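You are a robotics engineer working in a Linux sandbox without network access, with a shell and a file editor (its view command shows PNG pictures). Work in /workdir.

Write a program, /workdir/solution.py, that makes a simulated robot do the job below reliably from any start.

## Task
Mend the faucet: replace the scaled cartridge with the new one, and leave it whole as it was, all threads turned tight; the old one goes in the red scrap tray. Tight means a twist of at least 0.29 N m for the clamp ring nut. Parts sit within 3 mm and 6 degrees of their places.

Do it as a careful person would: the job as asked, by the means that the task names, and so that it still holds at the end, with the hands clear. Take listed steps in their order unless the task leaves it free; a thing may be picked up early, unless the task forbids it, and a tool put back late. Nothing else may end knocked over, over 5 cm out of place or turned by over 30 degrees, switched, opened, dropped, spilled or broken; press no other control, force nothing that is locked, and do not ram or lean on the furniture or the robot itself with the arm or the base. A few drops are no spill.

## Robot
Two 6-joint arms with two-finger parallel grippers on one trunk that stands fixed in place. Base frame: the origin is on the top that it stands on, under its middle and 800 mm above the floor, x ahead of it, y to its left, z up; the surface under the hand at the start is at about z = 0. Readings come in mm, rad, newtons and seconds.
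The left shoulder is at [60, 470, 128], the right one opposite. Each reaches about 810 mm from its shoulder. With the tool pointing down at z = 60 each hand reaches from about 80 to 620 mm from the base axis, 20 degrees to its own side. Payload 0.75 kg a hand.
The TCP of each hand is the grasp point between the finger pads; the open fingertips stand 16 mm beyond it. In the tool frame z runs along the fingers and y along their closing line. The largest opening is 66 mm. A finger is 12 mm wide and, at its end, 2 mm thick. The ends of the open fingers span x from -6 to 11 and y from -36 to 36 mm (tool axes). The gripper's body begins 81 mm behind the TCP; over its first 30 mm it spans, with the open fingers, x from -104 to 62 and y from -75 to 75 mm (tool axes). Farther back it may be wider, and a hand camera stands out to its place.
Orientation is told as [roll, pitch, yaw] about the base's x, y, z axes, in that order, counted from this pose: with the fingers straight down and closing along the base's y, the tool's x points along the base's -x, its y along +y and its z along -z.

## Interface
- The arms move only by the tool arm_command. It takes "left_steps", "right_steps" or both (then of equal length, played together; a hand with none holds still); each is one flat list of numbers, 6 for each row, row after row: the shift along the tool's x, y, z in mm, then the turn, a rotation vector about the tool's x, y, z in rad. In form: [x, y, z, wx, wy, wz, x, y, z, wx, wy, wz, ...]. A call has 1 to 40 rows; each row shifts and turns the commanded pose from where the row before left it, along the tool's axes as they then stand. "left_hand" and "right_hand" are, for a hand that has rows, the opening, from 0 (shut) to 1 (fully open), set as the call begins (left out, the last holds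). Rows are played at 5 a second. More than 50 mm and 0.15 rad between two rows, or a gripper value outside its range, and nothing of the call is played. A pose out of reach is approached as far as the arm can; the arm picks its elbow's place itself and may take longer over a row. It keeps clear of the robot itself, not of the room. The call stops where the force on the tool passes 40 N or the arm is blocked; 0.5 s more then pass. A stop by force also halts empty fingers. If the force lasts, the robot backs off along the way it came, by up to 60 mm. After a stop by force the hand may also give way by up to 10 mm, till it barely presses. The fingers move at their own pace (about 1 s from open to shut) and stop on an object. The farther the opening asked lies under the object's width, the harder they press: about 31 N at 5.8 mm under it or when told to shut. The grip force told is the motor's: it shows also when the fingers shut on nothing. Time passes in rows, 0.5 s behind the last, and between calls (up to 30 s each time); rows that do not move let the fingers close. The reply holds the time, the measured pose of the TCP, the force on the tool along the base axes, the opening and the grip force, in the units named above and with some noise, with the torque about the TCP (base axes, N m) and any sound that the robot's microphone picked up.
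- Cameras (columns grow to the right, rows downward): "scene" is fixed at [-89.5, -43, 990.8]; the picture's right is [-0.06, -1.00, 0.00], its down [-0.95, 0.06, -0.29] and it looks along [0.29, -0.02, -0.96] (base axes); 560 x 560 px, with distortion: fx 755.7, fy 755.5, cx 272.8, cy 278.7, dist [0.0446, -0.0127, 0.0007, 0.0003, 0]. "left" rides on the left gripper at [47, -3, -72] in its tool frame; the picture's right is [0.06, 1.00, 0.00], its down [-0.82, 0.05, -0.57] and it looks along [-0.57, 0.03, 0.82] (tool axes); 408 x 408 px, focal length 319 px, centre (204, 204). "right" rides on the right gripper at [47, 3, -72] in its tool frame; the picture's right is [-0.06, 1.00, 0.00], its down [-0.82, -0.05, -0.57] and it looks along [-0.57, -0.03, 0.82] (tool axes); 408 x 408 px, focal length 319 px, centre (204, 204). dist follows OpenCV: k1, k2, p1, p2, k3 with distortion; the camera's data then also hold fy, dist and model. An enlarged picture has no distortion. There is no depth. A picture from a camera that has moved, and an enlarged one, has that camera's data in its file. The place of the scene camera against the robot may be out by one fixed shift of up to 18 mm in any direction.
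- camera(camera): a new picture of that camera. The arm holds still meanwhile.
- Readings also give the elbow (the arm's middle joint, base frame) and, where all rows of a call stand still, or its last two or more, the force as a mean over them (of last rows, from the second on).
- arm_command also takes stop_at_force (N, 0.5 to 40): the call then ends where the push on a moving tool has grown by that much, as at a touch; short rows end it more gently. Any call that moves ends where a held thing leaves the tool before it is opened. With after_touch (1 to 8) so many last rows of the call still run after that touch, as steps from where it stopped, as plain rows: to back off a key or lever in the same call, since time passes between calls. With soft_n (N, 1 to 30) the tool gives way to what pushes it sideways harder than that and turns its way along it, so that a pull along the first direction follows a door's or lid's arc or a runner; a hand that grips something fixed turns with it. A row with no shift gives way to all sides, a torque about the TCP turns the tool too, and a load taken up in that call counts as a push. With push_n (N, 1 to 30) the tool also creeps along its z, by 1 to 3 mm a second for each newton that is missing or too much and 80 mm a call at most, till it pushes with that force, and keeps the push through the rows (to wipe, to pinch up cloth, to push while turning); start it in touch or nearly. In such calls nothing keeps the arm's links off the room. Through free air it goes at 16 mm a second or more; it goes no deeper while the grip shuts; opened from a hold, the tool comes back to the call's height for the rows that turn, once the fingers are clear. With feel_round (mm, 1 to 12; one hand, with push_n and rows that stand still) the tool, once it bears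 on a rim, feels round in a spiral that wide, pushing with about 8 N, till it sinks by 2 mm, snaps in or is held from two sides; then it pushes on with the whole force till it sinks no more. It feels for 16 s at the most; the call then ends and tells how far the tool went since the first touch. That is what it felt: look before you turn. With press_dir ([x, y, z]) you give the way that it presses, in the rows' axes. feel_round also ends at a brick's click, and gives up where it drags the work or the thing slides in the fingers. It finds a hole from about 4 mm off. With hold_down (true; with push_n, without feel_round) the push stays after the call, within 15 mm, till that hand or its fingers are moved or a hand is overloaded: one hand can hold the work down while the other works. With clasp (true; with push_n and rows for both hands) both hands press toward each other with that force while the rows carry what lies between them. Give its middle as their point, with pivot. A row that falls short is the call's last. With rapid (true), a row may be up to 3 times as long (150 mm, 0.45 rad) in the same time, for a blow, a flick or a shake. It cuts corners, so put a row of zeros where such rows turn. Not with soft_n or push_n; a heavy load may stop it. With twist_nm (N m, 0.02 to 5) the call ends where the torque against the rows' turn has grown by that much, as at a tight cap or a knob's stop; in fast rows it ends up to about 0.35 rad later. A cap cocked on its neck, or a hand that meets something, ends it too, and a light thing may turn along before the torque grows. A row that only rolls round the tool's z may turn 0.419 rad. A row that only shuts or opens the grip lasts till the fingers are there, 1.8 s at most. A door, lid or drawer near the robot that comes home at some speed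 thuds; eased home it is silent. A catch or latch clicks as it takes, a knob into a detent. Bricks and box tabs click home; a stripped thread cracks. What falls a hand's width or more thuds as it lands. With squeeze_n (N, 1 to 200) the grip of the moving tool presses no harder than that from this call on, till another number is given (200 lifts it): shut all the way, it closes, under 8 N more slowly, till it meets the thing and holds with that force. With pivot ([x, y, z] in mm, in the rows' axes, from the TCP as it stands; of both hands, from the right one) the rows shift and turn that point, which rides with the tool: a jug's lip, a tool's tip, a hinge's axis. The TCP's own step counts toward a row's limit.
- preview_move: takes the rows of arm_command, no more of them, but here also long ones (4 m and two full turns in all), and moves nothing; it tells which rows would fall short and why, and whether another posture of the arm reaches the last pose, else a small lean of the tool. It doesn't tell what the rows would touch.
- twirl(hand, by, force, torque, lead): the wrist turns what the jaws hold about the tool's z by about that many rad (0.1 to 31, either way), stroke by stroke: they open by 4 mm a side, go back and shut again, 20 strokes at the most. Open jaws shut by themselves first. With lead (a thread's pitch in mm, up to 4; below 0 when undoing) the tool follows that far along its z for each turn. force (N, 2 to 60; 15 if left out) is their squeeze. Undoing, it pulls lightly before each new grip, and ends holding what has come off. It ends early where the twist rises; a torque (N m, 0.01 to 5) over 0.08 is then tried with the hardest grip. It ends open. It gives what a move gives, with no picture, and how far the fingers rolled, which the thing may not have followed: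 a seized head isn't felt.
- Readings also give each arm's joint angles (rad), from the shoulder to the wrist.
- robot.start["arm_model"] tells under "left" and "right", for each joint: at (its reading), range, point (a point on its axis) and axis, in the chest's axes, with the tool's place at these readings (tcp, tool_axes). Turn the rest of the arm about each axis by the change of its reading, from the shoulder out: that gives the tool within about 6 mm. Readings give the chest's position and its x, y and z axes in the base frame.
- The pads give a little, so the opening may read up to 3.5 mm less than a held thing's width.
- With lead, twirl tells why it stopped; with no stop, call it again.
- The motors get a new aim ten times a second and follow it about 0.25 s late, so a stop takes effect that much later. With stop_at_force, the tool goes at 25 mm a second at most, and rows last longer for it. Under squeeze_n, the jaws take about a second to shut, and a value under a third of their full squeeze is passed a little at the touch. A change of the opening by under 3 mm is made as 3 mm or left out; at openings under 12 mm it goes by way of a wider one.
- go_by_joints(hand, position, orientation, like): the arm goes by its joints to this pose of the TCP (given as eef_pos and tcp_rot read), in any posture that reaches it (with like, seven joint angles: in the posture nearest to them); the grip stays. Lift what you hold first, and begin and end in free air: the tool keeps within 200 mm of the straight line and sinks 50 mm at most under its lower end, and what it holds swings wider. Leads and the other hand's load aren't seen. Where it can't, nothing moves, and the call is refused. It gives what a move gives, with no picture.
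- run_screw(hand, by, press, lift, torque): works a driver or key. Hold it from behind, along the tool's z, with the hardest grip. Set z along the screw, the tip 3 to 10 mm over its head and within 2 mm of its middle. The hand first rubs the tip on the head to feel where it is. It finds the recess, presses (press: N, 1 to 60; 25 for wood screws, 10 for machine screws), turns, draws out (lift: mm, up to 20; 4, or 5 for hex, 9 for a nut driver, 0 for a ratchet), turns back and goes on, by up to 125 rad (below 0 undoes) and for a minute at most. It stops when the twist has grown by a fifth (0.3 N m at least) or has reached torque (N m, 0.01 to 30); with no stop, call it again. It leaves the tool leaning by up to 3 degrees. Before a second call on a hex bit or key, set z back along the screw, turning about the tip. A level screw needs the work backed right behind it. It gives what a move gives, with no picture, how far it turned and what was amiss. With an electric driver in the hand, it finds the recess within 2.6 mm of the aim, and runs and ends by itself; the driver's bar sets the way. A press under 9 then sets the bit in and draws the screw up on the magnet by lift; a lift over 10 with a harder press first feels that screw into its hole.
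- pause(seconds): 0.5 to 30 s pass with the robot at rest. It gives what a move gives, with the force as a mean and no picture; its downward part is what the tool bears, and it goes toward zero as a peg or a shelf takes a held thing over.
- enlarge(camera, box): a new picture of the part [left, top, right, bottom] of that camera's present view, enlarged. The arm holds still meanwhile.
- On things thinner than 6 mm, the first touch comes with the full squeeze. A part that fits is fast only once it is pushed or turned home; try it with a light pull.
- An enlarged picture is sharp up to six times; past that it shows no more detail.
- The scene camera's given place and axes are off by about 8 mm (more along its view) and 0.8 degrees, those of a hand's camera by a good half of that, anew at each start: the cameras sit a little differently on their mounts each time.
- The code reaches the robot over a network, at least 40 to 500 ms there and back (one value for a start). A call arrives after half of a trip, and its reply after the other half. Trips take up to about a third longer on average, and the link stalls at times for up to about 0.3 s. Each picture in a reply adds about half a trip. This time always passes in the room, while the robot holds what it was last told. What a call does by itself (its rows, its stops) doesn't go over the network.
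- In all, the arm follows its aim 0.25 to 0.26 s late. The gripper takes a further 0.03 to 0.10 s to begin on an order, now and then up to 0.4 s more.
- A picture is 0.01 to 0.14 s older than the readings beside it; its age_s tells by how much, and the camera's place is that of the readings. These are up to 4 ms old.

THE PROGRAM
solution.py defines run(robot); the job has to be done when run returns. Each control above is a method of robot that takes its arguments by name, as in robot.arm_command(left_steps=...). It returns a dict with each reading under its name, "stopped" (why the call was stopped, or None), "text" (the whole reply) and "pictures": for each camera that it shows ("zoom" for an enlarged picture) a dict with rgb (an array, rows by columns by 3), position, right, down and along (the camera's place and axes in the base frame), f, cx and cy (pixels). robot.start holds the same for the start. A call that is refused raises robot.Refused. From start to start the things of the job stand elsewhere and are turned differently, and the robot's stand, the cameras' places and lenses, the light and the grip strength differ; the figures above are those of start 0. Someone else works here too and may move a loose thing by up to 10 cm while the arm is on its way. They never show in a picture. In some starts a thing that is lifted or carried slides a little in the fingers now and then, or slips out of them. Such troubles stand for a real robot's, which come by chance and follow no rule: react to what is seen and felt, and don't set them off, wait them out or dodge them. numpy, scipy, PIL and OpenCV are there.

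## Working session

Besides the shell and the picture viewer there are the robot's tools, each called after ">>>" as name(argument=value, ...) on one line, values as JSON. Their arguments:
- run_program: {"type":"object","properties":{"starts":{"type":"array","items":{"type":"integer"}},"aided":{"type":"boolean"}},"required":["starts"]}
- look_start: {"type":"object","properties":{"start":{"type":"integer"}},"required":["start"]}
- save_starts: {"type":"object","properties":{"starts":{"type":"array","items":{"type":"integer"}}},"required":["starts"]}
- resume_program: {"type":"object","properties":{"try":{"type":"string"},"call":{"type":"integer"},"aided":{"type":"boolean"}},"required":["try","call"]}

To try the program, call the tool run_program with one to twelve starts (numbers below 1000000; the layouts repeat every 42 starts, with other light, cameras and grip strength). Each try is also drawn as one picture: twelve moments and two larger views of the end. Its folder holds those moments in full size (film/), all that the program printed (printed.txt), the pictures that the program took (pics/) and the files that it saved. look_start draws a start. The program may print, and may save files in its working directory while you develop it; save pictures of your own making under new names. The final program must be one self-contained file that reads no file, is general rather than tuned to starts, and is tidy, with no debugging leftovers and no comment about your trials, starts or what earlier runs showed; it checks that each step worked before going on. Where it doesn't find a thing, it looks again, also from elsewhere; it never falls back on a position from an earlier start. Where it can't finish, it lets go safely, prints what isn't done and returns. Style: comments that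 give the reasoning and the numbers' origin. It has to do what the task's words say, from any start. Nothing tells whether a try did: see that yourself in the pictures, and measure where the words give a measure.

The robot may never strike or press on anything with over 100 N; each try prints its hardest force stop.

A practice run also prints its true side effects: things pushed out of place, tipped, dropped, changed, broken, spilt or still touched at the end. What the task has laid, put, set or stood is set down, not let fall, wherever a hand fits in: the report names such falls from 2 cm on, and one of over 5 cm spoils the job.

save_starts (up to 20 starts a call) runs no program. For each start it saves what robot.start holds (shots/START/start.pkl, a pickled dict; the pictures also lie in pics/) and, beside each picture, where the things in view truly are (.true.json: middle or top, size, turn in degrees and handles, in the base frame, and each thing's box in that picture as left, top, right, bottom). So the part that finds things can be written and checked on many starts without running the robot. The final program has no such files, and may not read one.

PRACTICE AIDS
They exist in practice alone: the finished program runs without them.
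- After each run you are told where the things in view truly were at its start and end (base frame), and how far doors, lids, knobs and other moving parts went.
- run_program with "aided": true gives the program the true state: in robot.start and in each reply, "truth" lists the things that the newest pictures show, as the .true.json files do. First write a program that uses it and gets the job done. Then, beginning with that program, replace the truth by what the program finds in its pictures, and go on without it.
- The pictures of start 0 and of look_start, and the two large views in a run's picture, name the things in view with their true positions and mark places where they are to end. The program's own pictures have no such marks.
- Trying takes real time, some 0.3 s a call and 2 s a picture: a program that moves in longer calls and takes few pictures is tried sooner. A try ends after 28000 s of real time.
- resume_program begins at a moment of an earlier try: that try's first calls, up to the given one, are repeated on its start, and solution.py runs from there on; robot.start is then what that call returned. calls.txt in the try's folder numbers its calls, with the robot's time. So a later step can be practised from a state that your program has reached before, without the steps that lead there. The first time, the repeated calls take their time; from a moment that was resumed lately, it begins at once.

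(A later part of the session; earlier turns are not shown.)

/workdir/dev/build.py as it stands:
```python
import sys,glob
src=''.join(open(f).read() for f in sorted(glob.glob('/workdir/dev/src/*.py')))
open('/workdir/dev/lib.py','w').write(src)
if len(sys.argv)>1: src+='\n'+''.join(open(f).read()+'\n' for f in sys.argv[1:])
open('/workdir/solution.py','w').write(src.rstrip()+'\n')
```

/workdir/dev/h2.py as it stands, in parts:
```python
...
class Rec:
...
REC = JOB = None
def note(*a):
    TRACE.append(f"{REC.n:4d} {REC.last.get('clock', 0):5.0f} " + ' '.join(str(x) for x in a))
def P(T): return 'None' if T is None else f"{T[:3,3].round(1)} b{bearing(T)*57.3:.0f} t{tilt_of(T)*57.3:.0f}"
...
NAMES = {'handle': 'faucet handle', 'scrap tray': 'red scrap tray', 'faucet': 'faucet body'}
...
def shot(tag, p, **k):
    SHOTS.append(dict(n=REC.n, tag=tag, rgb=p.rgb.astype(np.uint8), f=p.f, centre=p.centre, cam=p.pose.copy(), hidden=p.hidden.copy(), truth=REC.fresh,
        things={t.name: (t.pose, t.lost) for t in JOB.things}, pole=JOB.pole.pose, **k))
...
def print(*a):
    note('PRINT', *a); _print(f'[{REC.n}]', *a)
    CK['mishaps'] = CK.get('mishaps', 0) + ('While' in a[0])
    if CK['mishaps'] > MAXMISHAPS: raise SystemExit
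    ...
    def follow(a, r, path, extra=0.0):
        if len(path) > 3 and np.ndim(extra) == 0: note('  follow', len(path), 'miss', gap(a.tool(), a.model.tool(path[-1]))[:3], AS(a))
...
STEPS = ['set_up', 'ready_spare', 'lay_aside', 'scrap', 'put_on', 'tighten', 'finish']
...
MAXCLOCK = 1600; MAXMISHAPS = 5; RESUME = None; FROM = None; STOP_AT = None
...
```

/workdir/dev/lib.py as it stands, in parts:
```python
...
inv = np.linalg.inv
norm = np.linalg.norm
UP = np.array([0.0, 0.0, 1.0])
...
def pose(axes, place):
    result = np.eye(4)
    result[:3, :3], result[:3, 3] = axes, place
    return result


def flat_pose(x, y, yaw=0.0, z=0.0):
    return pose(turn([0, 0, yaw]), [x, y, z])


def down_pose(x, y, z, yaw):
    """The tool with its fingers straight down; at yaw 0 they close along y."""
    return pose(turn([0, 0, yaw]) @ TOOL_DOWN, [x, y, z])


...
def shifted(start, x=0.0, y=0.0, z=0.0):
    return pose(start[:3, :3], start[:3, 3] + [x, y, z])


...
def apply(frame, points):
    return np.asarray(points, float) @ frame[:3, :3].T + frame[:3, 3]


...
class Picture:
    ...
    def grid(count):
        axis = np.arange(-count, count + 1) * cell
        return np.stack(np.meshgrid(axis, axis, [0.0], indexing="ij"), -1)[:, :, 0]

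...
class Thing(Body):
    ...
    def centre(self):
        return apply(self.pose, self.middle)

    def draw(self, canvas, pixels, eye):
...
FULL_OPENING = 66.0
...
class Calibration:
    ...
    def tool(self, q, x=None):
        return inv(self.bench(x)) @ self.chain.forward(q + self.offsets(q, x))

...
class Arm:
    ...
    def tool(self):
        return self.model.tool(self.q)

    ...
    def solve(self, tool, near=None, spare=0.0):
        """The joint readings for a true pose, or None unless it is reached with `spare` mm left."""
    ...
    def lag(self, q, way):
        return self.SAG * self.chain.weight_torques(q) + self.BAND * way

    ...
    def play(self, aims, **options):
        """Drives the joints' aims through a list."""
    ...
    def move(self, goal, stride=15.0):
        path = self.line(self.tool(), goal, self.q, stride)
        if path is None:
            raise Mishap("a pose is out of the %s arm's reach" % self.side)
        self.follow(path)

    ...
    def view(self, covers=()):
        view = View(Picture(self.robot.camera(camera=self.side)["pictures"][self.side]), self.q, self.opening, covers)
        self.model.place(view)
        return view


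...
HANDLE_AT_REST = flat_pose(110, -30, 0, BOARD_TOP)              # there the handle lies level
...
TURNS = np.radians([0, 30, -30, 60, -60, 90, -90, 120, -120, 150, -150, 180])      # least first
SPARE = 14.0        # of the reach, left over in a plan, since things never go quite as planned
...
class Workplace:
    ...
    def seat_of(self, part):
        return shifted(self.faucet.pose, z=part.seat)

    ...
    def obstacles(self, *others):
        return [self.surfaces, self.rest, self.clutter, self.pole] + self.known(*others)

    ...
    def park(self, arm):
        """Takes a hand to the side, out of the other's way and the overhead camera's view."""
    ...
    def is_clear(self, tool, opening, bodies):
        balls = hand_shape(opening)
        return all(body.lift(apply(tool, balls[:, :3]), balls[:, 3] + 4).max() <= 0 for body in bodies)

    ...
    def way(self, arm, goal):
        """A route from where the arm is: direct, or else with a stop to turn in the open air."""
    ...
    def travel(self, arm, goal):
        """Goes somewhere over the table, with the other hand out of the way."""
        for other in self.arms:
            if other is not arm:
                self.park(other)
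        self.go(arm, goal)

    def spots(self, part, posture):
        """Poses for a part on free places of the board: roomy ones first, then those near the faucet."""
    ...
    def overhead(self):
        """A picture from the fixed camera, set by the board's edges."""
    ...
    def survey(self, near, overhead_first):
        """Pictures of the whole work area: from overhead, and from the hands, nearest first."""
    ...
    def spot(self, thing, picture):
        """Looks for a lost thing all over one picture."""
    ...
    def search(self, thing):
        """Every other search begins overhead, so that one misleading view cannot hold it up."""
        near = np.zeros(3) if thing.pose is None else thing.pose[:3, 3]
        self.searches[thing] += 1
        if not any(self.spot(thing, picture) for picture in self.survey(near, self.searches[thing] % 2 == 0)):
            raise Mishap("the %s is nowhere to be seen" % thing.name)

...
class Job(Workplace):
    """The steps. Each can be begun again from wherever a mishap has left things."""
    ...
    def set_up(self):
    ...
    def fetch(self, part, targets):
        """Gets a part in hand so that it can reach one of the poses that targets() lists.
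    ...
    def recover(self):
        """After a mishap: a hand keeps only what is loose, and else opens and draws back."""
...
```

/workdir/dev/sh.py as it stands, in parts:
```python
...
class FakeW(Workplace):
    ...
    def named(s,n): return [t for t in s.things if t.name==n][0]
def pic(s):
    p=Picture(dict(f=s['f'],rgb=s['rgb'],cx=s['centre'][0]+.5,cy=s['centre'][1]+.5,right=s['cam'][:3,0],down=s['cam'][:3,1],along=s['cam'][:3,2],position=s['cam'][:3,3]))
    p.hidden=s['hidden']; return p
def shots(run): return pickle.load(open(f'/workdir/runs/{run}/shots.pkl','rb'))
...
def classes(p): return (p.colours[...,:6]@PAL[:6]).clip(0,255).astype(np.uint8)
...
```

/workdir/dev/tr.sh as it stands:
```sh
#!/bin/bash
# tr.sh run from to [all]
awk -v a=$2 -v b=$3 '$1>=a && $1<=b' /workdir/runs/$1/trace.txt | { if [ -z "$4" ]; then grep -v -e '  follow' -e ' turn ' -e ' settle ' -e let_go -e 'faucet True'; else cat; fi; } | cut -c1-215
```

```bash
cd /workdir/runs; ../dev/tr.sh 030_start70 236 271 all; echo; ../dev/tr.sh 030_start76 395 440 all; echo; ../dev/tr.sh 030_start82 146 175 all
```

```text
 236   504   follow 6 miss [ 0.1 -1.3  0.8] r [ 101.5 -230.4  140.3] y90 l0.5 w30.0 F[-0.1 -1.7 -5. ] M0.02
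 238   506 confirm scaled cartridge True q0.89 [ 101.  -230.7   13. ] b-0 t0  | true c[ 102. -232.   50.] b0 t0 (mine c[ 101.  -230.7   50. ])
 238   506 == put_on_new
 239   511   follow 17 miss [-2.2 -0.   1.6] r [  55.9 -424.2  293.9] y91 l0.1 w65.9 F[3.9 2.6 2.6] M-0.08
 241   518   follow 24 miss [-0.5  0.3  0. ] l [ -2.1 129.7 137. ] y-108 l0.0 w65.9 F[ 0.8 -1.2  3.7] M-0.07
 242   518 confirm new cartridge True q0.58 [  0.4 131.2   9. ] b-108 t0  | true c[  2. 132.  46.] b127 t0 (mine c[  0.4 131.2  46. ])
 243   524   follow 23 miss [-2.4 -1.  -2.9] l [ -2.  130.2 124.1] y30 l0.3 w65.9 F[-0.6 -0.8  2.2] M-0.06
 245   529   follow 20 miss [-2.6  0.1 -6. ] l [ -2.2 131.3 121. ] y-90 l0.7 w65.9 F[ 2.1 -4.1  1.5] M0.12
 247   534   follow 20 miss [-3.2  2.  -7.4] l [ -2.8 133.2 119.6] y150 l1.3 w65.9 F[-1.7  5.3 -1.7] M0.1
 248   534 lug q0.84 [ -0.2 131.5   9. ] b126 t0 | true c[  2. 132.  46.] b127 t0 (mine c[ -0.2 131.5  46. ])
 249   541   follow 25 miss [-1.7 -1.  -6.1] l [ -0.  127.9 130.9] y-54 l1.0 w65.9 F[ 0.4 -0.6 -2.8] M-0.09
 250   541 confirm new cartridge True q0.82 [  0.2 131.1   9. ] b126 t0  | true c[  2. 132.  46.] b127 t0 (mine c[  0.2 131.1  46. ])
 252   546   follow 7 miss [-2.1 -1.6 -1.5] l [  0.1 126.8  80.5] y-54 l0.2 w30.0 F[ 1.1 -0.5  3.4] M-0.04
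 255   549 settle [-0.2 -0.  -1.5] l [  1.9 128.3  80.5] y-54 l0.4 w30.0 F[ 1.5 -2.8 -1.7] M-0.03
 256   550 take new cartridge True l [  3.3 128.9  80.8] y-53 l0.9 w7.8 F[ 2.9 -6.   0.3] M-0.1 grip 32.8 to [-0.7  1.1 61. ] b0 t0
 258   552 grasp new cartridge q0.88>0.89 step [-0.3  0.4  1.2 -0.6 -0.5 -0. ]  | true c[  4. 134.  69.] b127 t1 (mine c[  2.5 132.8  68. ])
 259   556 STOPPED stopped in row 15 (left hand): the held thing left the tool; the commanded pose is now the measured one
 259   556 PRINT While trying to put in the new cartridge: the new cartridge slipped out of the fingers.
 259   556 let_go l [  2.8  80.9 132.7] y-101 l1.1 w0.0 F[ 0.6 -1.6  1.4] M-0.01
 262   561   follow 6 miss [ 0.8  0.6 -1.9] l [  2.9  80.5 185.7] y-101 l1.2 w21.8 F[ 0.4  0.3 -5. ] M0.11
 263   563 == put_on_new
 264   566   follow 11 miss [-2.2 -0.6 -0.5] l [ 37.8 189.4 199.5] y-90 l0.1 w65.9 F[ 3.4 -6.4  2.3] M0.11
 265   566 spot new cartridge True q [0.77] [18.3 89.2 26.4] b80 t90 | true c[56. 87. 30.] b85 t82 (mine c[54.8 82.8 26.4])
 265   566 PRINT While trying to put in the new cartridge: no arm can take the new cartridge where it should go.
 266   568 == put_on_new
 266   568 PRINT While trying to put in the new cartridge: no arm can take the new cartridge where it should go.
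 267   570 == put_on_new
 267   570 PRINT While trying to put in the new cartridge: no arm can take the new cartridge where it should go.
 268   571 == put_on_new
 268   571 PRINT While trying to put in the new cartridge: no arm can take the new cartridge where it should go.
 270   578   follow 19 miss [-2.7  0.3  0.3] l [ 52.4 426.3 290.8] y-90 l0.3 w65.9 F[ 4.5 -1.8  3.5] M0.12
 271   579 PRINT Not done: put in the new cartridge; put on the clamp ring nut; tighten the clamp ring nut; put on the dome cover; put on the handle; take the hands away and check the tray.
 271   579 cpu 32

 396   783 heard snap
 396   783 slide True goal 96.5 r [  1.2   2.6 102.8] y60 l0.2 w54.4 F[ 1.2  3.2 25.3] M0.06
 396   783 let_go r [  1.2   2.6 102.8] y60 l0.2 w54.4 F[ 1.2  3.2 25.3] M0.06
 399   788   follow 6 miss [ 0.3  0.2 -1.3] r [  1.3   2.8 156.6] y60 l0.2 w65.9 F[ 0.7  0.7 -3.1] M0.08
 400   789 == put_on_handle
 401   793   follow 14 miss [-0.1 -1.1  0.5] r [109.7 -28.6  84.5] y91 l0.1 w65.9 F[-0.2  0.5  4.6] M-0.09
 402   793 confirm handle True q0.77 [109.8 -31.    9. ] b1 t0  | true c[110. -62.  22.] b0 t0 (mine c[110.3 -64.5  22.5])
 404   797   follow 7 miss [ 0.9  0.  -0.9] r [110.7 -27.7  28.1] y91 l0.1 w56.9 F[0.5 0.9 2.7] M0.07
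 407   800 settle [-0.6  0.4 -0.9] r [109.2 -27.3  28.1] y91 l0.4 w56.9 F[ 1.7  2.8 -0.7] M-0.05
 408   802 take handle True r [108.6 -27.9  28.1] y91 l0.6 w34.9 F[-1.3 -2.4 -0.1] M-0.03 grip 33.4 to [ -0.3  -0.3 122. ] b0 t0
 409   804 STOPPED stopped in row 4 (right hand): the held thing left the tool; the commanded pose is now the measured one
 409   804 PRINT While trying to put on the handle: the handle slipped out of the fingers.
 409   804 let_go r [108.7 -28.1  49.5] y91 l0.7 w0.0 F[0.6 1.5 0.1] M0.0
 412   809   follow 6 miss [-1.1 -0.7 -2.1] r [108.1 -28.6 102.3] y91 l0.9 w22.1 F[ 0.7  1.4 -4.1] M0.11
 413   810 == put_on_handle
 414   818   follow 30 miss [-2.1  0.5 -0.1] r [  -0.6 -378.9  291.1] y90 l0.2 w65.7 F[4.7 2.6 3.8] M-0.11
 416   826   follow 33 miss [0.5 1.5 4.9] l [ 40.5  61.5 204.9] y-90 l0.5 w65.9 F[ 3.1 -4.7  2.5] M-0.09
 417   826 spot handle True q [0.82] [107.7 -19.5  14.1] b4 t17 | true c[109. -62.  22.] b-1 t0 (mine c[110.3 -55.4  17.5])
 418   835   follow 32 miss [-1.3  0.2  0.6] l [  1.  478.5 292.2] y-90 l0.3 w65.9 F[ 3.6 -2.5  3. ] M0.1
 420   843   follow 30 miss [-0.4 -1.4 -1. ] r [108.7 -39.1  85.9] y94 l16.4 w65.7 F[ 1.4 -0.1  2.7] M-0.01
 421   843 confirm handle False q0.70 [110.1 -29.   14.1] b-2 t17  | true c[109. -62.  22.] b-1 t0 (mine c[109.1 -64.9  17.5])
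 421   843 take handle False r [108.7 -39.1  85.9] y94 l16.4 w65.7 F[ 1.4 -0.1  2.7] M-0.01 grip 0.1 to [ -0.3  -0.3 122. ] b0 t0
 423   845 confirm handle True q0.71 [109.4 -29.9  14.1] b-1 t17  | true c[109. -62.  22.] b-1 t0 (mine c[109.  -65.8  17.5])
 425   849   follow 7 miss [-1.1 -1.9 -2. ] r [108.3 -34.3  32.2] y89 l16.2 w56.7 F[-0.4 -1.9  2. ] M-0.06
 427   851 settle [-0.   0.3 -0.7] r [109.4 -32.1  33.5] y89 l16.9 w56.7 F[0.2 0.2 0.1] M0.03
 428   853 take handle True r [109.9 -31.1  34.1] y89 l17.0 w35.1 F[1.4 2.2 0.5] M-0.02 grip 32.9 to [ -0.3  -0.3 122. ] b0 t0
 430   854 grasp handle q0.70>0.88 step [  0.7   1.5  -5.4 -11.5   0.4  -1.2] USED | true c[109. -64.  45.] b-1 t0 (mine c[109.6 -64.9  40.8])
 431   857 STOPPED stopped in row 8 (right hand): the held thing left the tool; the commanded pose is now the measured one
 431   857 PRINT While trying to put on the handle: the handle slipped out of the fingers.
 431   857 let_go r [ 44.7 -15.1 174. ] y92 l13.7 w0.0 F[0.7 0.8 0.9] M0.02
 434   862   follow 6 miss [-2.   0.8 -0.6] r [ 43.5 -27.3 226.9] y92 l13.4 w22.1 F[-0.3 -0.4 -4.4] M0.05
 435   864 == put_on_handle
 436   871   follow 28 miss [-2.9 -0.5  0.5] r [  -1.4 -379.9  291.7] y90 l0.2 w65.5 F[3.6 2.6 3.6] M-0.06
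 438   872 spot handle True q [0.63, 0.19] [37.2 41.7 14.1] b31 t17 | true c[55. 10. 31.] b31 t179 (mine c[55.8 10.9 17.5])
 438   872 PRINT While trying to put on the handle: no arm can take the handle where it should go.
 438   872 == put_on_handle
 438   872 PRINT While trying to put on the handle: no arm can take the handle where it should go.
 438   872 == put_on_handle
 438   872 PRINT While trying to put on the handle: no arm can take the handle where it should go.
 438   872 PRINT Not done: put on the handle; take the hands away and check the tray.
 438   872 cpu 27

 148   349 turn 4.90 r [ -3.8  -1.6 111.4] y-153 l0.3 w48.5 F[ 1.9  5.9 -1.8] M-0.15
 153   354 slide True goal 120.4 r [ -2.8  -1.2 123. ] y-153 l0.1 w48.5 F[ 1.   2.5 -5.2] M0.03
 154   356 STOPPED stopped in row 7 (right hand): the held thing left the tool; the commanded pose is now the measured one
 154   356 PRINT While trying to take off the clamp ring nut: the clamp ring nut slipped out of the fingers.
 154   356 let_go r [ -3.4  -0.9 161. ] y-153 l0.3 w0.0 F[0.8 2.7 0.8] M0.03
 157   362   follow 6 miss [-0.2 -1.1 -3.7] r [ -3.6  -1.4 212.1] y-153 l0.4 w22.1 F[-3.5 -9.3 -4.9] M0.03
 158   364 == lay_aside_clamp
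 160   380   follow 62 miss [-1.8 -0.1 -4.4] r [  1.3  -0.2 162.2] y0 l0.5 w65.7 F[1.7 3.8 3.7] M0.08
 161   380 faucet True (52, 37) [-0.7 -0.3  0. ] b0 t0 | true c[  0. -28.  52.] b0 t0 (mine c[ -0.5 -25.3  50. ])
 163   383   follow 7 miss [-1.3  0.2 -1.2] r [  1.4  -0.1 110.4] y0 l0.7 w65.7 F[-0.2  1.8  4.2] M0.07
 169   390 settle [-0.5  0.5 -1.9] r [  2.2   0.2 109.7] y0 l0.4 w65.7 F[ 0.9  2.1 -1.2] M0.15
 170   391 take clamp ring nut True r [  1.8   1.2 109.4] y0 l0.1 w50.2 F[3.8 7.9 1. ] M-0.01 grip 30.4 to [   4.3 -260.7    9. ] b0 t0
 173   397 turn -1.30 r [  1.   -5.9 109.4] y-75 l0.5 w60.1 F[ 5.2 10.3 -0.3] M0.08
```

```bash
cd /workdir/runs; ../dev/tr.sh 030_start71 38 56 all; echo; ../dev/tr.sh 030_start53 160 186 all; echo; ../dev/tr.sh 030_start57 168 240
```

```text
  38   130   follow 34 miss [-1.6 -2.1 -0.5] r [   4.3 -486.6  291.6] y89 l0.2 w66.0 F[ 3.5 -0.2  2.7] M0.01
  40   131 spot scrap tray True q [0.96] [ 100.6 -231.2    9. ] b-1 t0 | true c[ 100. -230.   23.] b0 t0 (mine c[ 100.6 -231.2   23. ])
  40   131 spot new cartridge True q [0.77] [-119.9   29.9   17.4] b-90 t90 | true c[-156.   28.   17.] b0 t90 (mine c[-156.9   30.1   17.4])
  41   148   follow 33 miss [-1.2  0.2 -0.2] l [-151.    30.3   80.2] y180 l0.3 w66.0 F[ 0.5 -1.   2.8] M0.14
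  42   148 spot new cartridge False q [0.37] [-119.9   29.9   17.4] b-90 t90 | true c[-156.   28.   17.] b0 t90 (mine c[-156.9   30.1   17.4])
  42   148 confirm new cartridge False q0.37 [-119.9   29.9   17.4] b-90 t90 LOST | true c[-156.   28.   17.] b0 t90 (mine c[-156.9   30.1   17.4])
  42   148 take new cartridge False l [-151.    30.3   80.2] y180 l0.3 w66.0 F[ 0.5 -1.   2.8] M0.14 grip 0.1 to [ 37.9 155.7  26.4] b-90 t90
  43   155   follow 28 miss [-0.7 -0.6  0.4] l [-130.7   59.4  200.4] y-90 l0.3 w66.0 F[ 1.2 -8.9  2.5] M-0.1
  44   155 spot new cartridge True q [0.73] [-119.7   26.6   17.4] b-90 t90 | true c[-156.   28.   17.] b0 t90 (mine c[-156.7   26.6   17.4])
  45   169   follow 28 miss [ 1.3  1.3 -2.1] l [-148.4   27.9   78.3] y-180 l0.1 w66.0 F[-0.3 -0.6  3.5] M0.16
  46   169 spot new cartridge False q [0.37] [-119.7   26.6   17.4] b-90 t90 | true c[-156.   28.   17.] b0 t90 (mine c[-156.7   26.6   17.4])
  46   169 confirm new cartridge False q0.37 [-119.7   26.6   17.4] b-90 t90 LOST | true c[-156.   28.   17.] b0 t90 (mine c[-156.7   26.6   17.4])
  46   169 take new cartridge False l [-148.4   27.9   78.3] y-180 l0.1 w66.0 F[-0.3 -0.6  3.5] M0.16 grip 0.1 to [ 37.9 155.9  26.4] b-90 t90
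  47   178   follow 33 miss [ 1.  -2.8 -1.3] l [  1.3 378.  289.6] y-90 l0.6 w66.0 F[-4.4 -0.7 -4.8] M0.11
  49   179 spot new cartridge True q [0.77] [-119.9   29.4   17.4] b-91 t90 | true c[-156.   28.   17.] b0 t90 (mine c[-156.9   29.8   17.4])
  50   193   follow 33 miss [-2.2  0.9 -1.6] l [-152.1   30.7   78.8] y179 l0.2 w66.0 F[ 0.8 -1.4  2.3] M0.11
  51   193 spot new cartridge False q [0.36] [-119.9   29.4   17.4] b-91 t90 | true c[-156.   28.   17.] b0 t90 (mine c[-156.9   29.8   17.4])
  51   193 confirm new cartridge False q0.36 [-119.9   29.4   17.4] b-91 t90 LOST | true c[-156.   28.   17.] b0 t90 (mine c[-156.9   29.8   17.4])
  51   193 take new cartridge False l [-152.1   30.7   78.8] y179 l0.2 w66.0 F[ 0.8 -1.4  2.3] M0.11 grip 0.1 to [ 37.9 155.4  26.4] b-91 t90
  52   200   follow 28 miss [-0.2  1.6  0.7] l [-130.2   61.6  200.7] y-90 l0.1 w66.0 F[ 1.3 -9.3  1.8] M-0.1
  53   200 spot new cartridge True q [0.73] [-119.6   27.    17.4] b-89 t90 | true c[-156.   28.   17.] b0 t90 (mine c[-156.6   26.6   17.4])
  54   211   follow 15 miss [-0.   1.8 -0.4] l [-149.6   28.5   80. ] y-179 l0.2 w66.0 F[ 0.7 -1.   3.8] M0.11
  55   211 spot new cartridge False q [0.38] [-119.6   27.    17.4] b-89 t90 | true c[-156.   28.   17.] b0 t90 (mine c[-156.6   26.6   17.4])
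  55   211 confirm new cartridge False q0.38 [-119.6   27.    17.4] b-89 t90 LOST | true c[-156.   28.   17.] b0 t90 (mine c[-156.6   26.6   17.4])
  55   211 take new cartridge False l [-149.6   28.5   80. ] y-179 l0.2 w66.0 F[ 0.7 -1.   3.8] M0.11 grip 0.1 to [ 37.9 156.3  26.4] b-89 t90
  56   220   follow 33 miss [ 2.5  0.3 -1.9] l [  2.9 381.1 289. ] y-90 l0.5 w66.0 F[-3.4 -1.3 -6.3] M0.12

 160   367   follow 4 miss [-0.2 -0.7 -1.8] r [ 100.8 -232.   100. ] y92 l23.5 w8.1 F[ 1.4 -0.6  2. ] M0.07
 164   372 slide False goal 80.7 r [ 102.1 -229.6   88.4] y91 l24.3 w8.1 F[ 2.1  1.1 13.1] M-0.05
 164   372 let_go r [ 102.1 -229.6   88.4] y91 l24.3 w8.1 F[ 2.1  1.1 13.1] M-0.05
 167   377   follow 6 miss [ 0.7 -0.9 -0.8] r [ 103.5 -252.7  138.3] y92 l24.3 w29.9 F[-1.9  0.1 -4.5] M0.01
 169   379 confirm scaled cartridge True q0.65 [ 102.8 -227.8   13. ] b1 t0  | true c[ 106. -228.   50.] b1 t0 (mine c[ 102.8 -227.8   50. ])
 169   379 == put_on_new
 170   386   follow 24 miss [-1.6 -0.4  1.2] r [  -9.  -530.5  294. ] y89 l0.4 w66.1 F[4.6 1.9 4.2] M-0.02
 172   392   follow 23 miss [0.4 1.1 0.2] l [ 89.3  63.2 137.2] y-131 l0.2 w66.1 F[ 2.1 -0.7  3. ] M0.08
 173   392 spot new cartridge False q [0.37] [91.1 64.5  9. ] b-131 t0 | true c[90. 66. 46.] b-131 t0 (mine c[91.1 64.5 46. ])
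 173   392 confirm new cartridge False q-0.23 [91.1 64.5  9. ] b-131 t0 LOST | true c[90. 66. 46.] b-131 t0 (mine c[91.1 64.5 46. ])
 174   396   follow 9 miss [0.6 0.8 0.6] l [ 40.6  60.8 200.6] y-90 l0.3 w66.1 F[ 5.8 -6.4  2.3] M-0.11
 175   396 spot new cartridge True q [0.72] [91.  64.9  9. ] b-130 t0 | true c[90. 66. 46.] b-131 t0 (mine c[91.  64.9 46. ])
 176   400   follow 9 miss [-0.7  0.5 -1.4] l [ 88.2  62.9 135.6] y-130 l0.2 w66.1 F[-0.3 -1.2  2.7] M0.05
 177   400 spot new cartridge False q [0.38] [91.  64.9  9. ] b-130 t0 | true c[90. 66. 46.] b-131 t0 (mine c[91.  64.9 46. ])
 177   400 confirm new cartridge False q-0.23 [91.  64.9  9. ] b-130 t0 LOST | true c[90. 66. 46.] b-131 t0 (mine c[91.  64.9 46. ])
 178   406   follow 23 miss [-2.8  0.6  0.7] l [ -2.  332.2 291.4] y-90 l0.3 w66.1 F[ 2.3 -3.3  4. ] M0.08
 180   407 spot new cartridge True q [0.62] [91.4 64.4  9. ] b-132 t0 | true c[90. 66. 46.] b-131 t0 (mine c[91.4 64.4 46. ])
 181   414   follow 23 miss [-2.   1.3 -2.7] l [ 87.1  63.2 134.2] y-132 l0.5 w66.1 F[-2.7  3.   0.7] M0.07
 182   414 spot new cartridge False q [0.37] [91.4 64.4  9. ] b-132 t0 | true c[90. 66. 46.] b-131 t0 (mine c[91.4 64.4 46. ])
 182   414 confirm new cartridge False q-0.23 [91.4 64.4  9. ] b-132 t0 LOST | true c[90. 66. 46.] b-131 t0 (mine c[91.4 64.4 46. ])
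 183   418   follow 9 miss [0.8 0.2 0.8] l [ 40.8  60.2 200.8] y-90 l0.1 w66.1 F[ 6.2 -6.6  2.8] M-0.1
 184   418 spot new cartridge True q [0.72] [91.3 65.1  9. ] b-132 t0 | true c[90. 66. 46.] b-131 t0 (mine c[91.3 65.1 46. ])
 185   421   follow 9 miss [-1.7 -0.7 -1.3] l [ 87.3  61.9 135.7] y-132 l0.0 w66.1 F[ 0.1 -0.9  2.9] M0.06
 186   421 spot new cartridge False q [0.37] [91.3 65.1  9. ] b-132 t0 | true c[90. 66. 46.] b-131 t0 (mine c[91.3 65.1 46. ])
 186   421 confirm new cartridge False q-0.24 [91.3 65.1  9. ] b-132 t0 LOST | true c[90. 66. 46.] b-131 t0 (mine c[91.3 65.1 46. ])

 171   404 take scaled cartridge True r [  1.4  -2.3 134.4] y90 l23.7 w8.1 F[-1.4 -4.8  0.1] M0.02 grip 32.3 to [ 101.5 -231.4   13. ] b-0 t0
 173   407 slide True goal 144.4 r [  1.   -2.  143.7] y90 l23.6 w8.1 F[-0.1 -3.2 -3.2] M0.09
 176   414 confirm scrap tray True q0.88 [  99.5 -231.9    9. ] b1 t0  | true c[ 100. -230.   23.] b0 t0 (mine c[  99.5 -231.9   23. ])
 181   421 slide False goal 79.4 r [ 102.6 -232.3   87. ] y90 l24.2 w7.8 F[ 1.7  1.6 14.2] M-0.01
 186   428 confirm scaled cartridge True q0.76 [ 102.9 -229.2   13. ] b0 t0  | true c[ 104. -229.   50.] b0 t0 (mine c[ 102.9 -229.2   50. ])
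 186   428 == put_on_new
 190   440 confirm new cartridge True q0.62 [-87.4 232.6   9. ] b-81 t0  | true c[-86. 232.  46.] b52 t0 (mine c[-87.4 232.6  46. ])
 196   457 lug q0.65 [-87.6 233.4   9. ] b-51 t0 | true c[-86. 232.  46.] b52 t0 (mine c[-87.6 233.4  46. ])
 198   464 confirm new cartridge True q0.61 [-87.  232.7   9. ] b-51 t0  | true c[-86. 232.  46.] b52 t0 (mine c[-87.  232.7  46. ])
 202   471 take new cartridge True l [-85.5 230.2  81. ] y-51 l0.2 w8.1 F[-0.8  0.7 -0.4] M-0.09 grip 32.6 to [ 1.3 -1.2 61. ] b-0 t0
 204   473 grasp new cartridge q0.39>0.73 step [  5.5  -6.9   6.  -10.5  -8.4  -0. ] USED | true c[-86. 233.  69.] b37 t1 (mine c[-87.6 233.2  73.7])
 206   479 grasp new cartridge q0.68>0.94 step [-10.    0.   -2.2   0.   11.9  -0. ] USED | true c[  2.  -1. 134.] b89 t13 (mine c[  0.3  -0.4 134.6])
 220   496 slide False goal 124.4 l [  3.7   0.5 140.8] y0 l1.7 w8.1 F[-0.1 -0.9 18.9] M-0.03
 221   502 feel l [  1.4   0.5 139.8] y-0 l1.9 w7.8 F[ 2.3 -7.   8.2] M-0.09
 224   506 slide False goal 124.4 l [  1.2   0.3 139.6] y-0 l1.7 w8.1 F[-4.1  5.6 15. ] M-0.05
 225   512 feel l [  1.2   0.4 139.4] y0 l1.8 w7.8 F[ 3.6 -6.1  7. ] M-0.1
 228   515 slide False goal 124.4 l [  1.1   0.1 139.2] y0 l1.8 w7.8 F[-0.6 -0.2 18.9] M0.04
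 229   521 feel l [  1.3   0.2 139.2] y0 l1.8 w7.8 F[ 4.4 -6.5  7.9] M-0.1
 232   525 slide False goal 124.4 l [  1.2   0.1 139.1] y0 l1.7 w7.8 F[-4.6  6.1 16.2] M0.07
 233   531 feel l [  1.5   0.1 139.2] y0 l1.8 w7.8 F[ 3.5 -6.4  7.6] M-0.07
 233   531 PRINT While trying to put in the new cartridge: the new cartridge sticks 8 mm over its seat.
 234   532 == put_on_new
 236   534 grasp new cartridge q0.53>0.78 step [ 4.4  0.   1.9  0.  -4.9 -0. ] USED | true c[  3.   1. 137.] b91 t3 (mine c[  0.4   1.1 138.1])
```

```bash
cd /workdir/runs; ../dev/tr.sh 030_start119 345 440; for r in 030_*; do echo $r; grep -h ' grasp ' $r/trace.txt | sed 's/ \+/ /g' | cut -c1-150 | grep USED; done; python3 ../dev/nut.py 030_start{75,68,80,76,82,119,52} | cut -c1-200
```

```text
 348   676 take dome cover True l [ 10.  139.3  29. ] y-60 l0.3 w54.4 F[ 1. -2. -1.] M0.01 grip 33.1 to [ 0.1  1.6 84. ] b0 t0
 350   678 grasp dome cover q0.82>0.87 step [-0.1  0.1  2.6 -0.3 -0.2  0. ]  | true c[  7. 143.  49.] b0 t0 (mine c[  7.3 144.   48.6])
 352   682 grasp dome cover q0.66>0.92 step [ 1.1 -2.   2.7 -4.4 -2.6  0. ] USED | true c[  0.   2. 160.] b0 t0 (mine c[  0.    1.4 162.4])
 375   705 slide False goal 94.1 l [  0.9  -0.4 120.6] y-60 l4.6 w54.2 F[ 1.7 -4.  16.6] M0.03
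 376   711 feel l [  0.2   1.  119.2] y-60 l5.4 w53.5 F[  2.6 -10.1   7.7] M-0.22
 379   714 slide False goal 94.1 l [  0.3   1.1 118.9] y-60 l4.9 w53.5 F[-0.8  0.4 15.3] M0.02
 380   720 feel l [  0.3   0.9 119.2] y-60 l5.2 w53.5 F[  2.5 -10.    9.7] M-0.2
 383   723 slide False goal 94.1 l [  0.4   1.  118.8] y-60 l4.7 w53.5 F[-0.3  1.8 14.9] M0.05
 384   729 feel l [  0.2   0.9 119.1] y-60 l5.0 w53.5 F[ 3.2 -9.7  8.7] M-0.23
 387   732 slide False goal 94.1 l [  0.4   0.9 118.8] y-60 l4.9 w53.5 F[-2.   5.7 12.9] M0.04
 388   738 feel l [  0.3   0.8 119.1] y-60 l5.1 w53.5 F[ 1.7 -9.7  9.3] M-0.21
 388   738 PRINT While trying to put on the dome cover: the dome cover sticks 18 mm over its seat.
 389   738 == put_on_dome
 399   752 slide False goal 19.1 l [ 10.9 138.1  26.3] y-60 l4.4 w53.5 F[ 1.1 -2.9 14. ] M0.02
 404   758 confirm dome cover True q0.89 [  9.1 140.3   9. ] b-0 t0  | true c[  9. 140.  27.] b7 t0 (mine c[  9.1 140.3  27. ])
 406   760 confirm dome cover True q0.88 [  9.3 140.4   9. ] b-0 t0  | true c[  9. 140.  27.] b7 t0 (mine c[  9.3 140.4  27. ])
 411   767 take dome cover True l [ 10.9 137.8  29.5] y-60 l0.0 w53.5 F[1.  1.  0.3] M0.0 grip 33.1 to [-0.2  2.6 84. ] b-0 t0
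 413   768 grasp dome cover q0.75>0.86 step [ 0.2 -0.3  2.4  0.   0.  -0. ]  | true c[  9. 140.  49.] b7 t0 (mine c[  9.  140.7  48.8])
 415   772 grasp dome cover q0.59>0.93 step [ 1.4 -2.4  2.4 -4.4 -2.6  0. ] USED | true c[ -1.   2. 160.] b7 t0 (mine c[ -0.9   1.1 162. ])
030_start119
 352 682 grasp dome cover q0.66>0.92 step [ 1.1 -2. 2.7 -4.4 -2.6 0. ] USED | true c[ 0. 2. 160.] b0 t0 (mine c[ 0. 1.4 162.4])
 415 772 grasp dome cover q0.59>0.93 step [ 1.4 -2.4 2.4 -4.4 -2.6 0. ] USED | true c[ -1. 2. 160.] b7 t0 (mine c[ -0.9 1.1 162. ])
030_start42
 286 608 grasp new cartridge q0.15>0.67 step [ 0. 7.1 -9.3 9.5 -0. 0. ] USED | true c[ 0. 0. 121.] b0 t1 (mine c[ -0.4 1.3 127.1])
030_start52
 346 738 grasp dome cover q0.60>0.92 step [ 0.8 -1.3 3.3 -4.5 -2.6 0. ] USED | true c[ -1. 0. 159.] b0 t0 (mine c[ -1.3 -0.1 161.4])
030_start53
030_start57
 204 473 grasp new cartridge q0.39>0.73 step [ 5.5 -6.9 6. -10.5 -8.4 -0. ] USED | true c[-86. 233. 69.] b37 t1 (mine c[-87.6 233.2 73.7])
 206 479 grasp new cartridge q0.68>0.94 step [-10. 0. -2.2 0. 11.9 -0. ] USED | true c[ 2. -1. 134.] b89 t13 (mine c[ 0.3 -0.4 134.6])
 236 534 grasp new cartridge q0.53>0.78 step [ 4.4 0. 1.9 0. -4.9 -0. ] USED | true c[ 3. 1. 137.] b91 t3 (mine c[ 0.4 1.1 138.1])
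 325 700 grasp new cartridge q0.70>0.83 step [ 2.2 0. 0.5 0. -2.3 -0. ] USED | true c[ 1. 0. 135.] b90 t1 (mine c[ -0.9 -0.4 137.1])
030_start68
 208 440 grasp new cartridge q0.55>0.69 step [ 3. 0. 3.4 0. -5.3 0. ] USED | true c[ -2. -1. 137.] b0 t0 (mine c[ -1.8 0.7 139.6])
 357 686 grasp dome cover q0.69>0.91 step [ 0.6 -1. 3.1 -3.7 -2.2 0. ] USED | true c[ -1. 1. 159.] b1 t0 (mine c[ -1.3 1.7 161.7])
 401 740 grasp handle q0.69>0.82 step [-0.3 2.7 1.3 4.7 0. 0.5] USED | true c[ 1. -29. 154.] b2 t1 (mine c[ 0.2 -28.4 151.3])
030_start70
030_start71
030_start75
030_start76
 430 854 grasp handle q0.70>0.88 step [ 0.7 1.5 -5.4 -11.5 0.4 -1.2] USED | true c[109. -64. 45.] b-1 t0 (mine c[109.6 -64.9 40.8])
030_start80
030_start82
030_start75 real 1342 pics 50 50
 nut [(103, (98.0, -90.0, -90.0)), (190, (20.0, -77.0, -90.0)), (255, (20.0, -80.0, -90.0)), (287, (40.0, -81.0, -90.0)), (289, (149.0, -80.0, -90.0)), (308, (102.0, -81.0, -90.0)), (389, (98.0, -96.0
030_start68 real 1303 pics 44 45
 nut [(70, (98.0, -90.0, -90.0)), (156, (20.0, -51.0, -89.0)), (242, (41.0, -51.0, -89.0)), (244, (152.0, -51.0, -89.0)), (262, (102.0, -51.0, -89.0)), (348, (98.0, -79.0, -89.0)), (425, (98.0, -79.0,
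030_start80 real 1334 pics 49 47
 nut [(76, (98.0, -90.0, -90.0)), (168, (20.0, -51.0, -89.0)), (244, (43.0, -51.0, -89.0)), (246, (152.0, -51.0, -89.0)), (265, (102.0, -51.0, -89.0)), (365, (98.0, -82.0, -90.0)), (431, (98.0, -82.0,
030_start76 real 1292 pics 48 50
 nut [(81, (98.0, -90.0, -90.0)), (173, (20.0, -77.0, -90.0)), (255, (43.0, -77.0, -90.0)), (257, (151.0, -78.0, -90.0)), (275, (102.0, -78.0, -90.0)), (368, (98.0, -92.0, -90.0))]
030_start82 real 1309 pics 45 48
 nut [(82, (98.0, -90.0, -90.0)), (161, (105.0, -41.0, -90.0)), (197, (20.0, -149.0, -90.0)), (275, (43.0, -150.0, -90.0)), (277, (152.0, -149.0, -90.0)), (297, (102.0, -151.0, -90.0)), (394, (98.0, -
030_start119 real 1513 pics 40 47
 nut [(67, (98.0, -90.0, -90.0)), (155, (20.0, -49.0, -90.0)), (233, (42.0, -49.0, -90.0)), (235, (153.0, -48.0, -90.0)), (255, (102.0, -49.0, -90.0)), (343, (98.0, -80.0, -90.0)), (501, (98.0, -80.0,
030_start52 real 1375 pics 54 44
 nut [(64, (98.0, -90.0, -90.0)), (148, (20.0, -48.0, -90.0)), (225, (42.0, -48.0, -90.0)), (227, (152.0, -49.0, -90.0)), (250, (102.0, -48.0, -90.0)), (337, (98.0, -62.0, -90.0)), (410, (98.0, -62.0,
```

```bash
cd /workdir/dev; cat > v.py <<'E'
"""v.py run:n[:name] ... : picture with my pose, and its classes"""
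from t10 import *
ims=[]
for a in sys.argv[1:]:
    if a[0]=='-': continue
    r,n,*name=a.split(':'); r=r if '_' in r else '030_start'+r
    s=[s for s in shots(r) if s['n']==int(n)][0]; p=pic(s); W=FakeW(s); th=W.named(name[0] if name else s['tag'].split(' ',1)[-1])
    ims.append(cv2.resize(draw(p,th if hasattr(th,'points') and '-n' not in sys.argv else None,th.pose,txt=f"{r[-3:]} {n} {s['tag']} bb{p.board_blue:.2f}"),(408,408)))
    if '-c' in sys.argv: ims.append(cv2.resize(classes(p),(408,408)))
grid(ims,min(4,len(ims)))
E
python3 v.py 71:42 53:173 57:190 57:204 42:77 42:286 -c
```

```text
(no output)
```

View /workdir/dev/a.png

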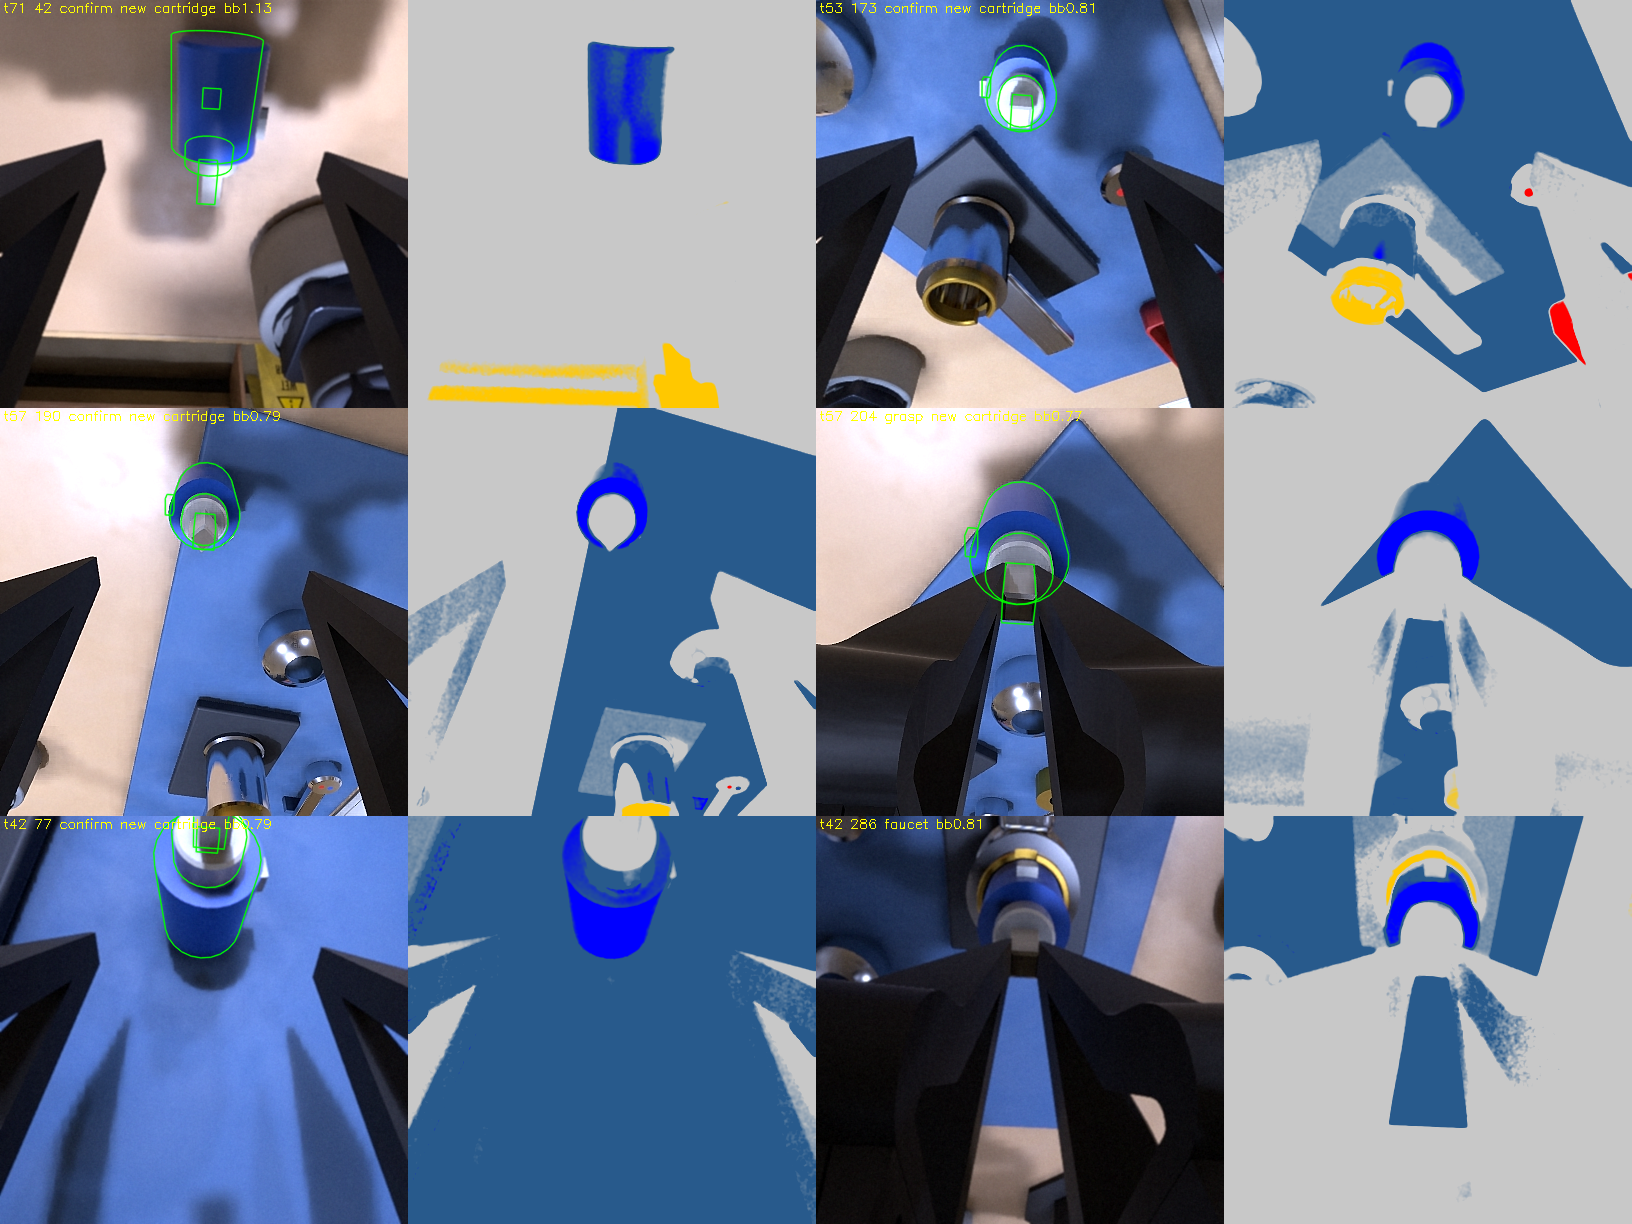

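```bash
cd /workdir/dev; python3 v.py 70:265 76:438 76:417 42:301 -n; python3 - <<'E'
from sh import *
s=[s for s in shots('030_start76') if s['n']==438][0]
for k in ('faucet handle',): print(s['truth'][k])
s=[s for s in shots('030_start70') if s['n']==265][0]
print(s['truth']['new cartridge']); print(s['truth']['clamp ring nut'])
E
```

```text
{'name': 'faucet handle', 'centre': [305.0, -40.0, 31.0], 'size': [103.0, 36.0, 27.0], 'yaw': -59.0, 'tilt': 179, 'foot_top_z': [17.0, 46.0]}
{'name': 'new cartridge', 'centre': [256.0, 87.0, 30.0], 'size': [38.0, 35.0, 74.0], 'yaw': -5.0, 'tilt': 82, 'foot_top_z': [6.0, 54.0]}
{'name': 'clamp ring nut', 'centre': [288.0, 181.0, 20.0], 'size': [49.0, 49.0, 22.0], 'yaw': -49.0, 'tilt': 0, 'foot_top_z': [9.0, 31.0]}
```

View /workdir/dev/a.png

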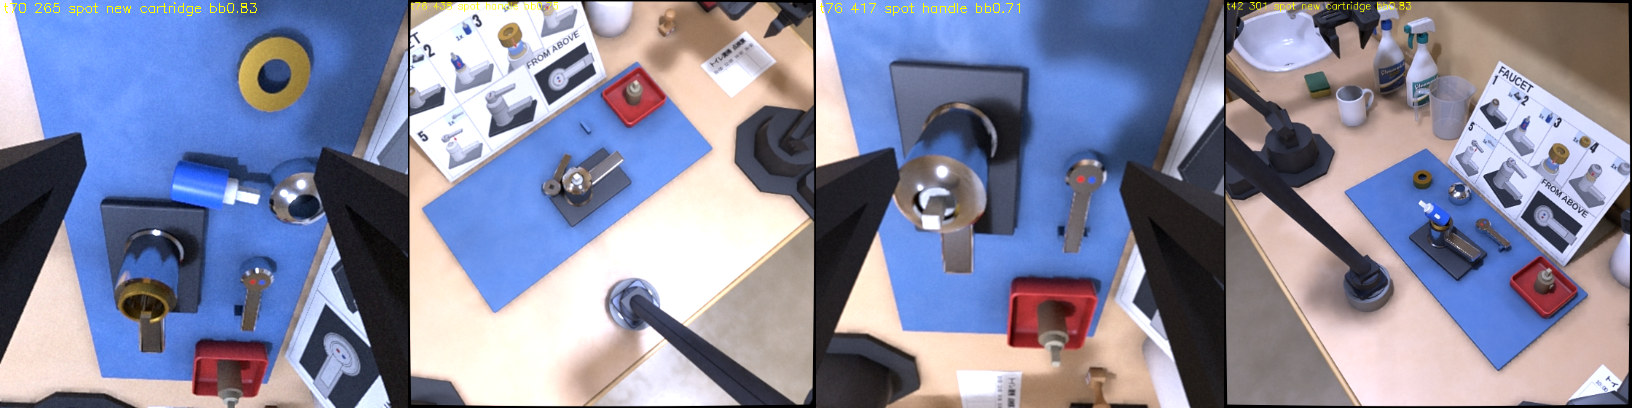

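```bash
cd /workdir/dev; cat > drops.py <<'E'

# ---- dataset of fallen parts (development only) ----
def look_around_dev(job, point, tag):
    n = 0
    for arm in sorted(job.arms, key=lambda a: norm(apply(job.pole.pose, a.chain.shoulder) - point)):
        for yaw in (2.2, 0.75, -0.75, -2.2):
            for up in (80, 115, 150, 185):
                goal = down_pose(*point + UP * up, yaw - arm.sign * math.pi / 2)
                goal = goal @ pose(np.eye(3), [0.55 * (up + 72) - 47, 0, 0])
                if arm.solve(goal, None, SPARE) is not None and job.is_clear(shifted(goal, z=-10), FULL_OPENING, job.obstacles()):
                    try: job.travel(arm, goal)
                    except Mishap: continue
                    shot(tag, arm.view().picture); n += 1
                    break
        if n >= 3: break
def drop_run(robot):
    job = Job(robot); rng = np.random.default_rng(int(abs(robot.start['left_eef_pos'][0]) * 1000 + robot.start['pictures']['scene']['rgb'].sum() % 9973))
    job.set_up(); picture = job.overhead(); shot('overhead faucet', picture)
    for thing in (job.tray, job.new):
        if not job.spot(thing, picture): job.search(thing)
    look_around_dev(job, job.new.centre(), 'stand new cartridge')
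    for part in (job.handle, job.dome, job.nut, job.old, job.new):
        try:
            if part is job.new:
                job.find_lug = lambda arm: None; job.confirm = lambda t, p: True
                plan = job.fetch(part, lambda: [job.seat_of(part)] + [job.seat_of(part) @ flat_pose(0, 0, y) for y in TURNS])
                goal = shifted(plan.target, z=45) @ inv(plan.arm.grasp)
            else:
                tg = (lambda: [flat_pose(*job.tray.pose[:2, 3], 0, 13)]) if part is job.old else (lambda: itertools.chain([HANDLE_AT_REST] * (part is job.handle), job.spots(part, np.eye(4))))
                plan = job.fetch(part, tg); goal = shifted(plan.target, z=14) @ inv(plan.arm.grasp)
            arm = plan.arm; path = job.way(arm, goal)
            dist = np.array([norm((arm.model.tool(q) @ arm.grasp)[:2, 3]) for q in path])
            want = rng.uniform(22 if part is not job.new and part is not job.old else 0, 105)
            k = int(np.abs(dist - want).argmin()) + 1
            arm.follow(path[:k]); shot('grasp ' + part.name, arm.view().picture, tool=arm.tool())
            note('DROP', part.name, P(part.pose))
            arm.load = None; part.lost = True
            arm.play([q + arm.lag(q, arm.way) for q in (path[k:k + 3] or path[-1:] * 2)], **{arm.side + '_hand': 1.0})
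        except Mishap as e:
            note('MISHAP', e); job.recover()
            if not part.lost: continue
            if part in job.mounted: job.mounted.remove(part)
        arm = [a for a in job.arms if not a.parked][0]
        try: arm.move(shifted(arm.tool(), z=max(0, 190 - arm.tool()[2, 3])))
        except Mishap: pass
        name = NAMES.get(part.name, part.name); REC.truth.pop(name, None)
        shot('after ' + part.name, arm.view().picture)
        for i, picture in enumerate(job.survey(part.pose[:3, 3], True)):
            shot('survey ' + part.name, picture)
            if i >= 2 and name in REC.truth: break
        t = REC.truth.get(name)
        if t is None: note('GONE', part.name); continue
        c = np.array(t['centre']) - [*np.round(inv(job.pole.pose)[:2, 3] / 50) * 50, 0]
        note('FELL', part.name, c, t['yaw'], t['tilt'], t['foot_top_z'])
        look_around_dev(job, c + np.r_[rng.normal(0, 5, 2), 0], 'look ' + part.name)
        if norm(c[:2]) < 45 and c[2] > 70 and part is not job.new:
            note('ON FAUCET')
            if part is not job.old: job.mounted[:] = []; break
    for arm in job.arms: job.park(arm)
_run = drop_run; MAXCLOCK = 1300; STEPS = []
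E
cd ..; echo "" > dev/cfg.py; python3 dev/build.py dev/h2.py dev/drops.py; python3 -c "import solution"
```

```text
(no output)
```

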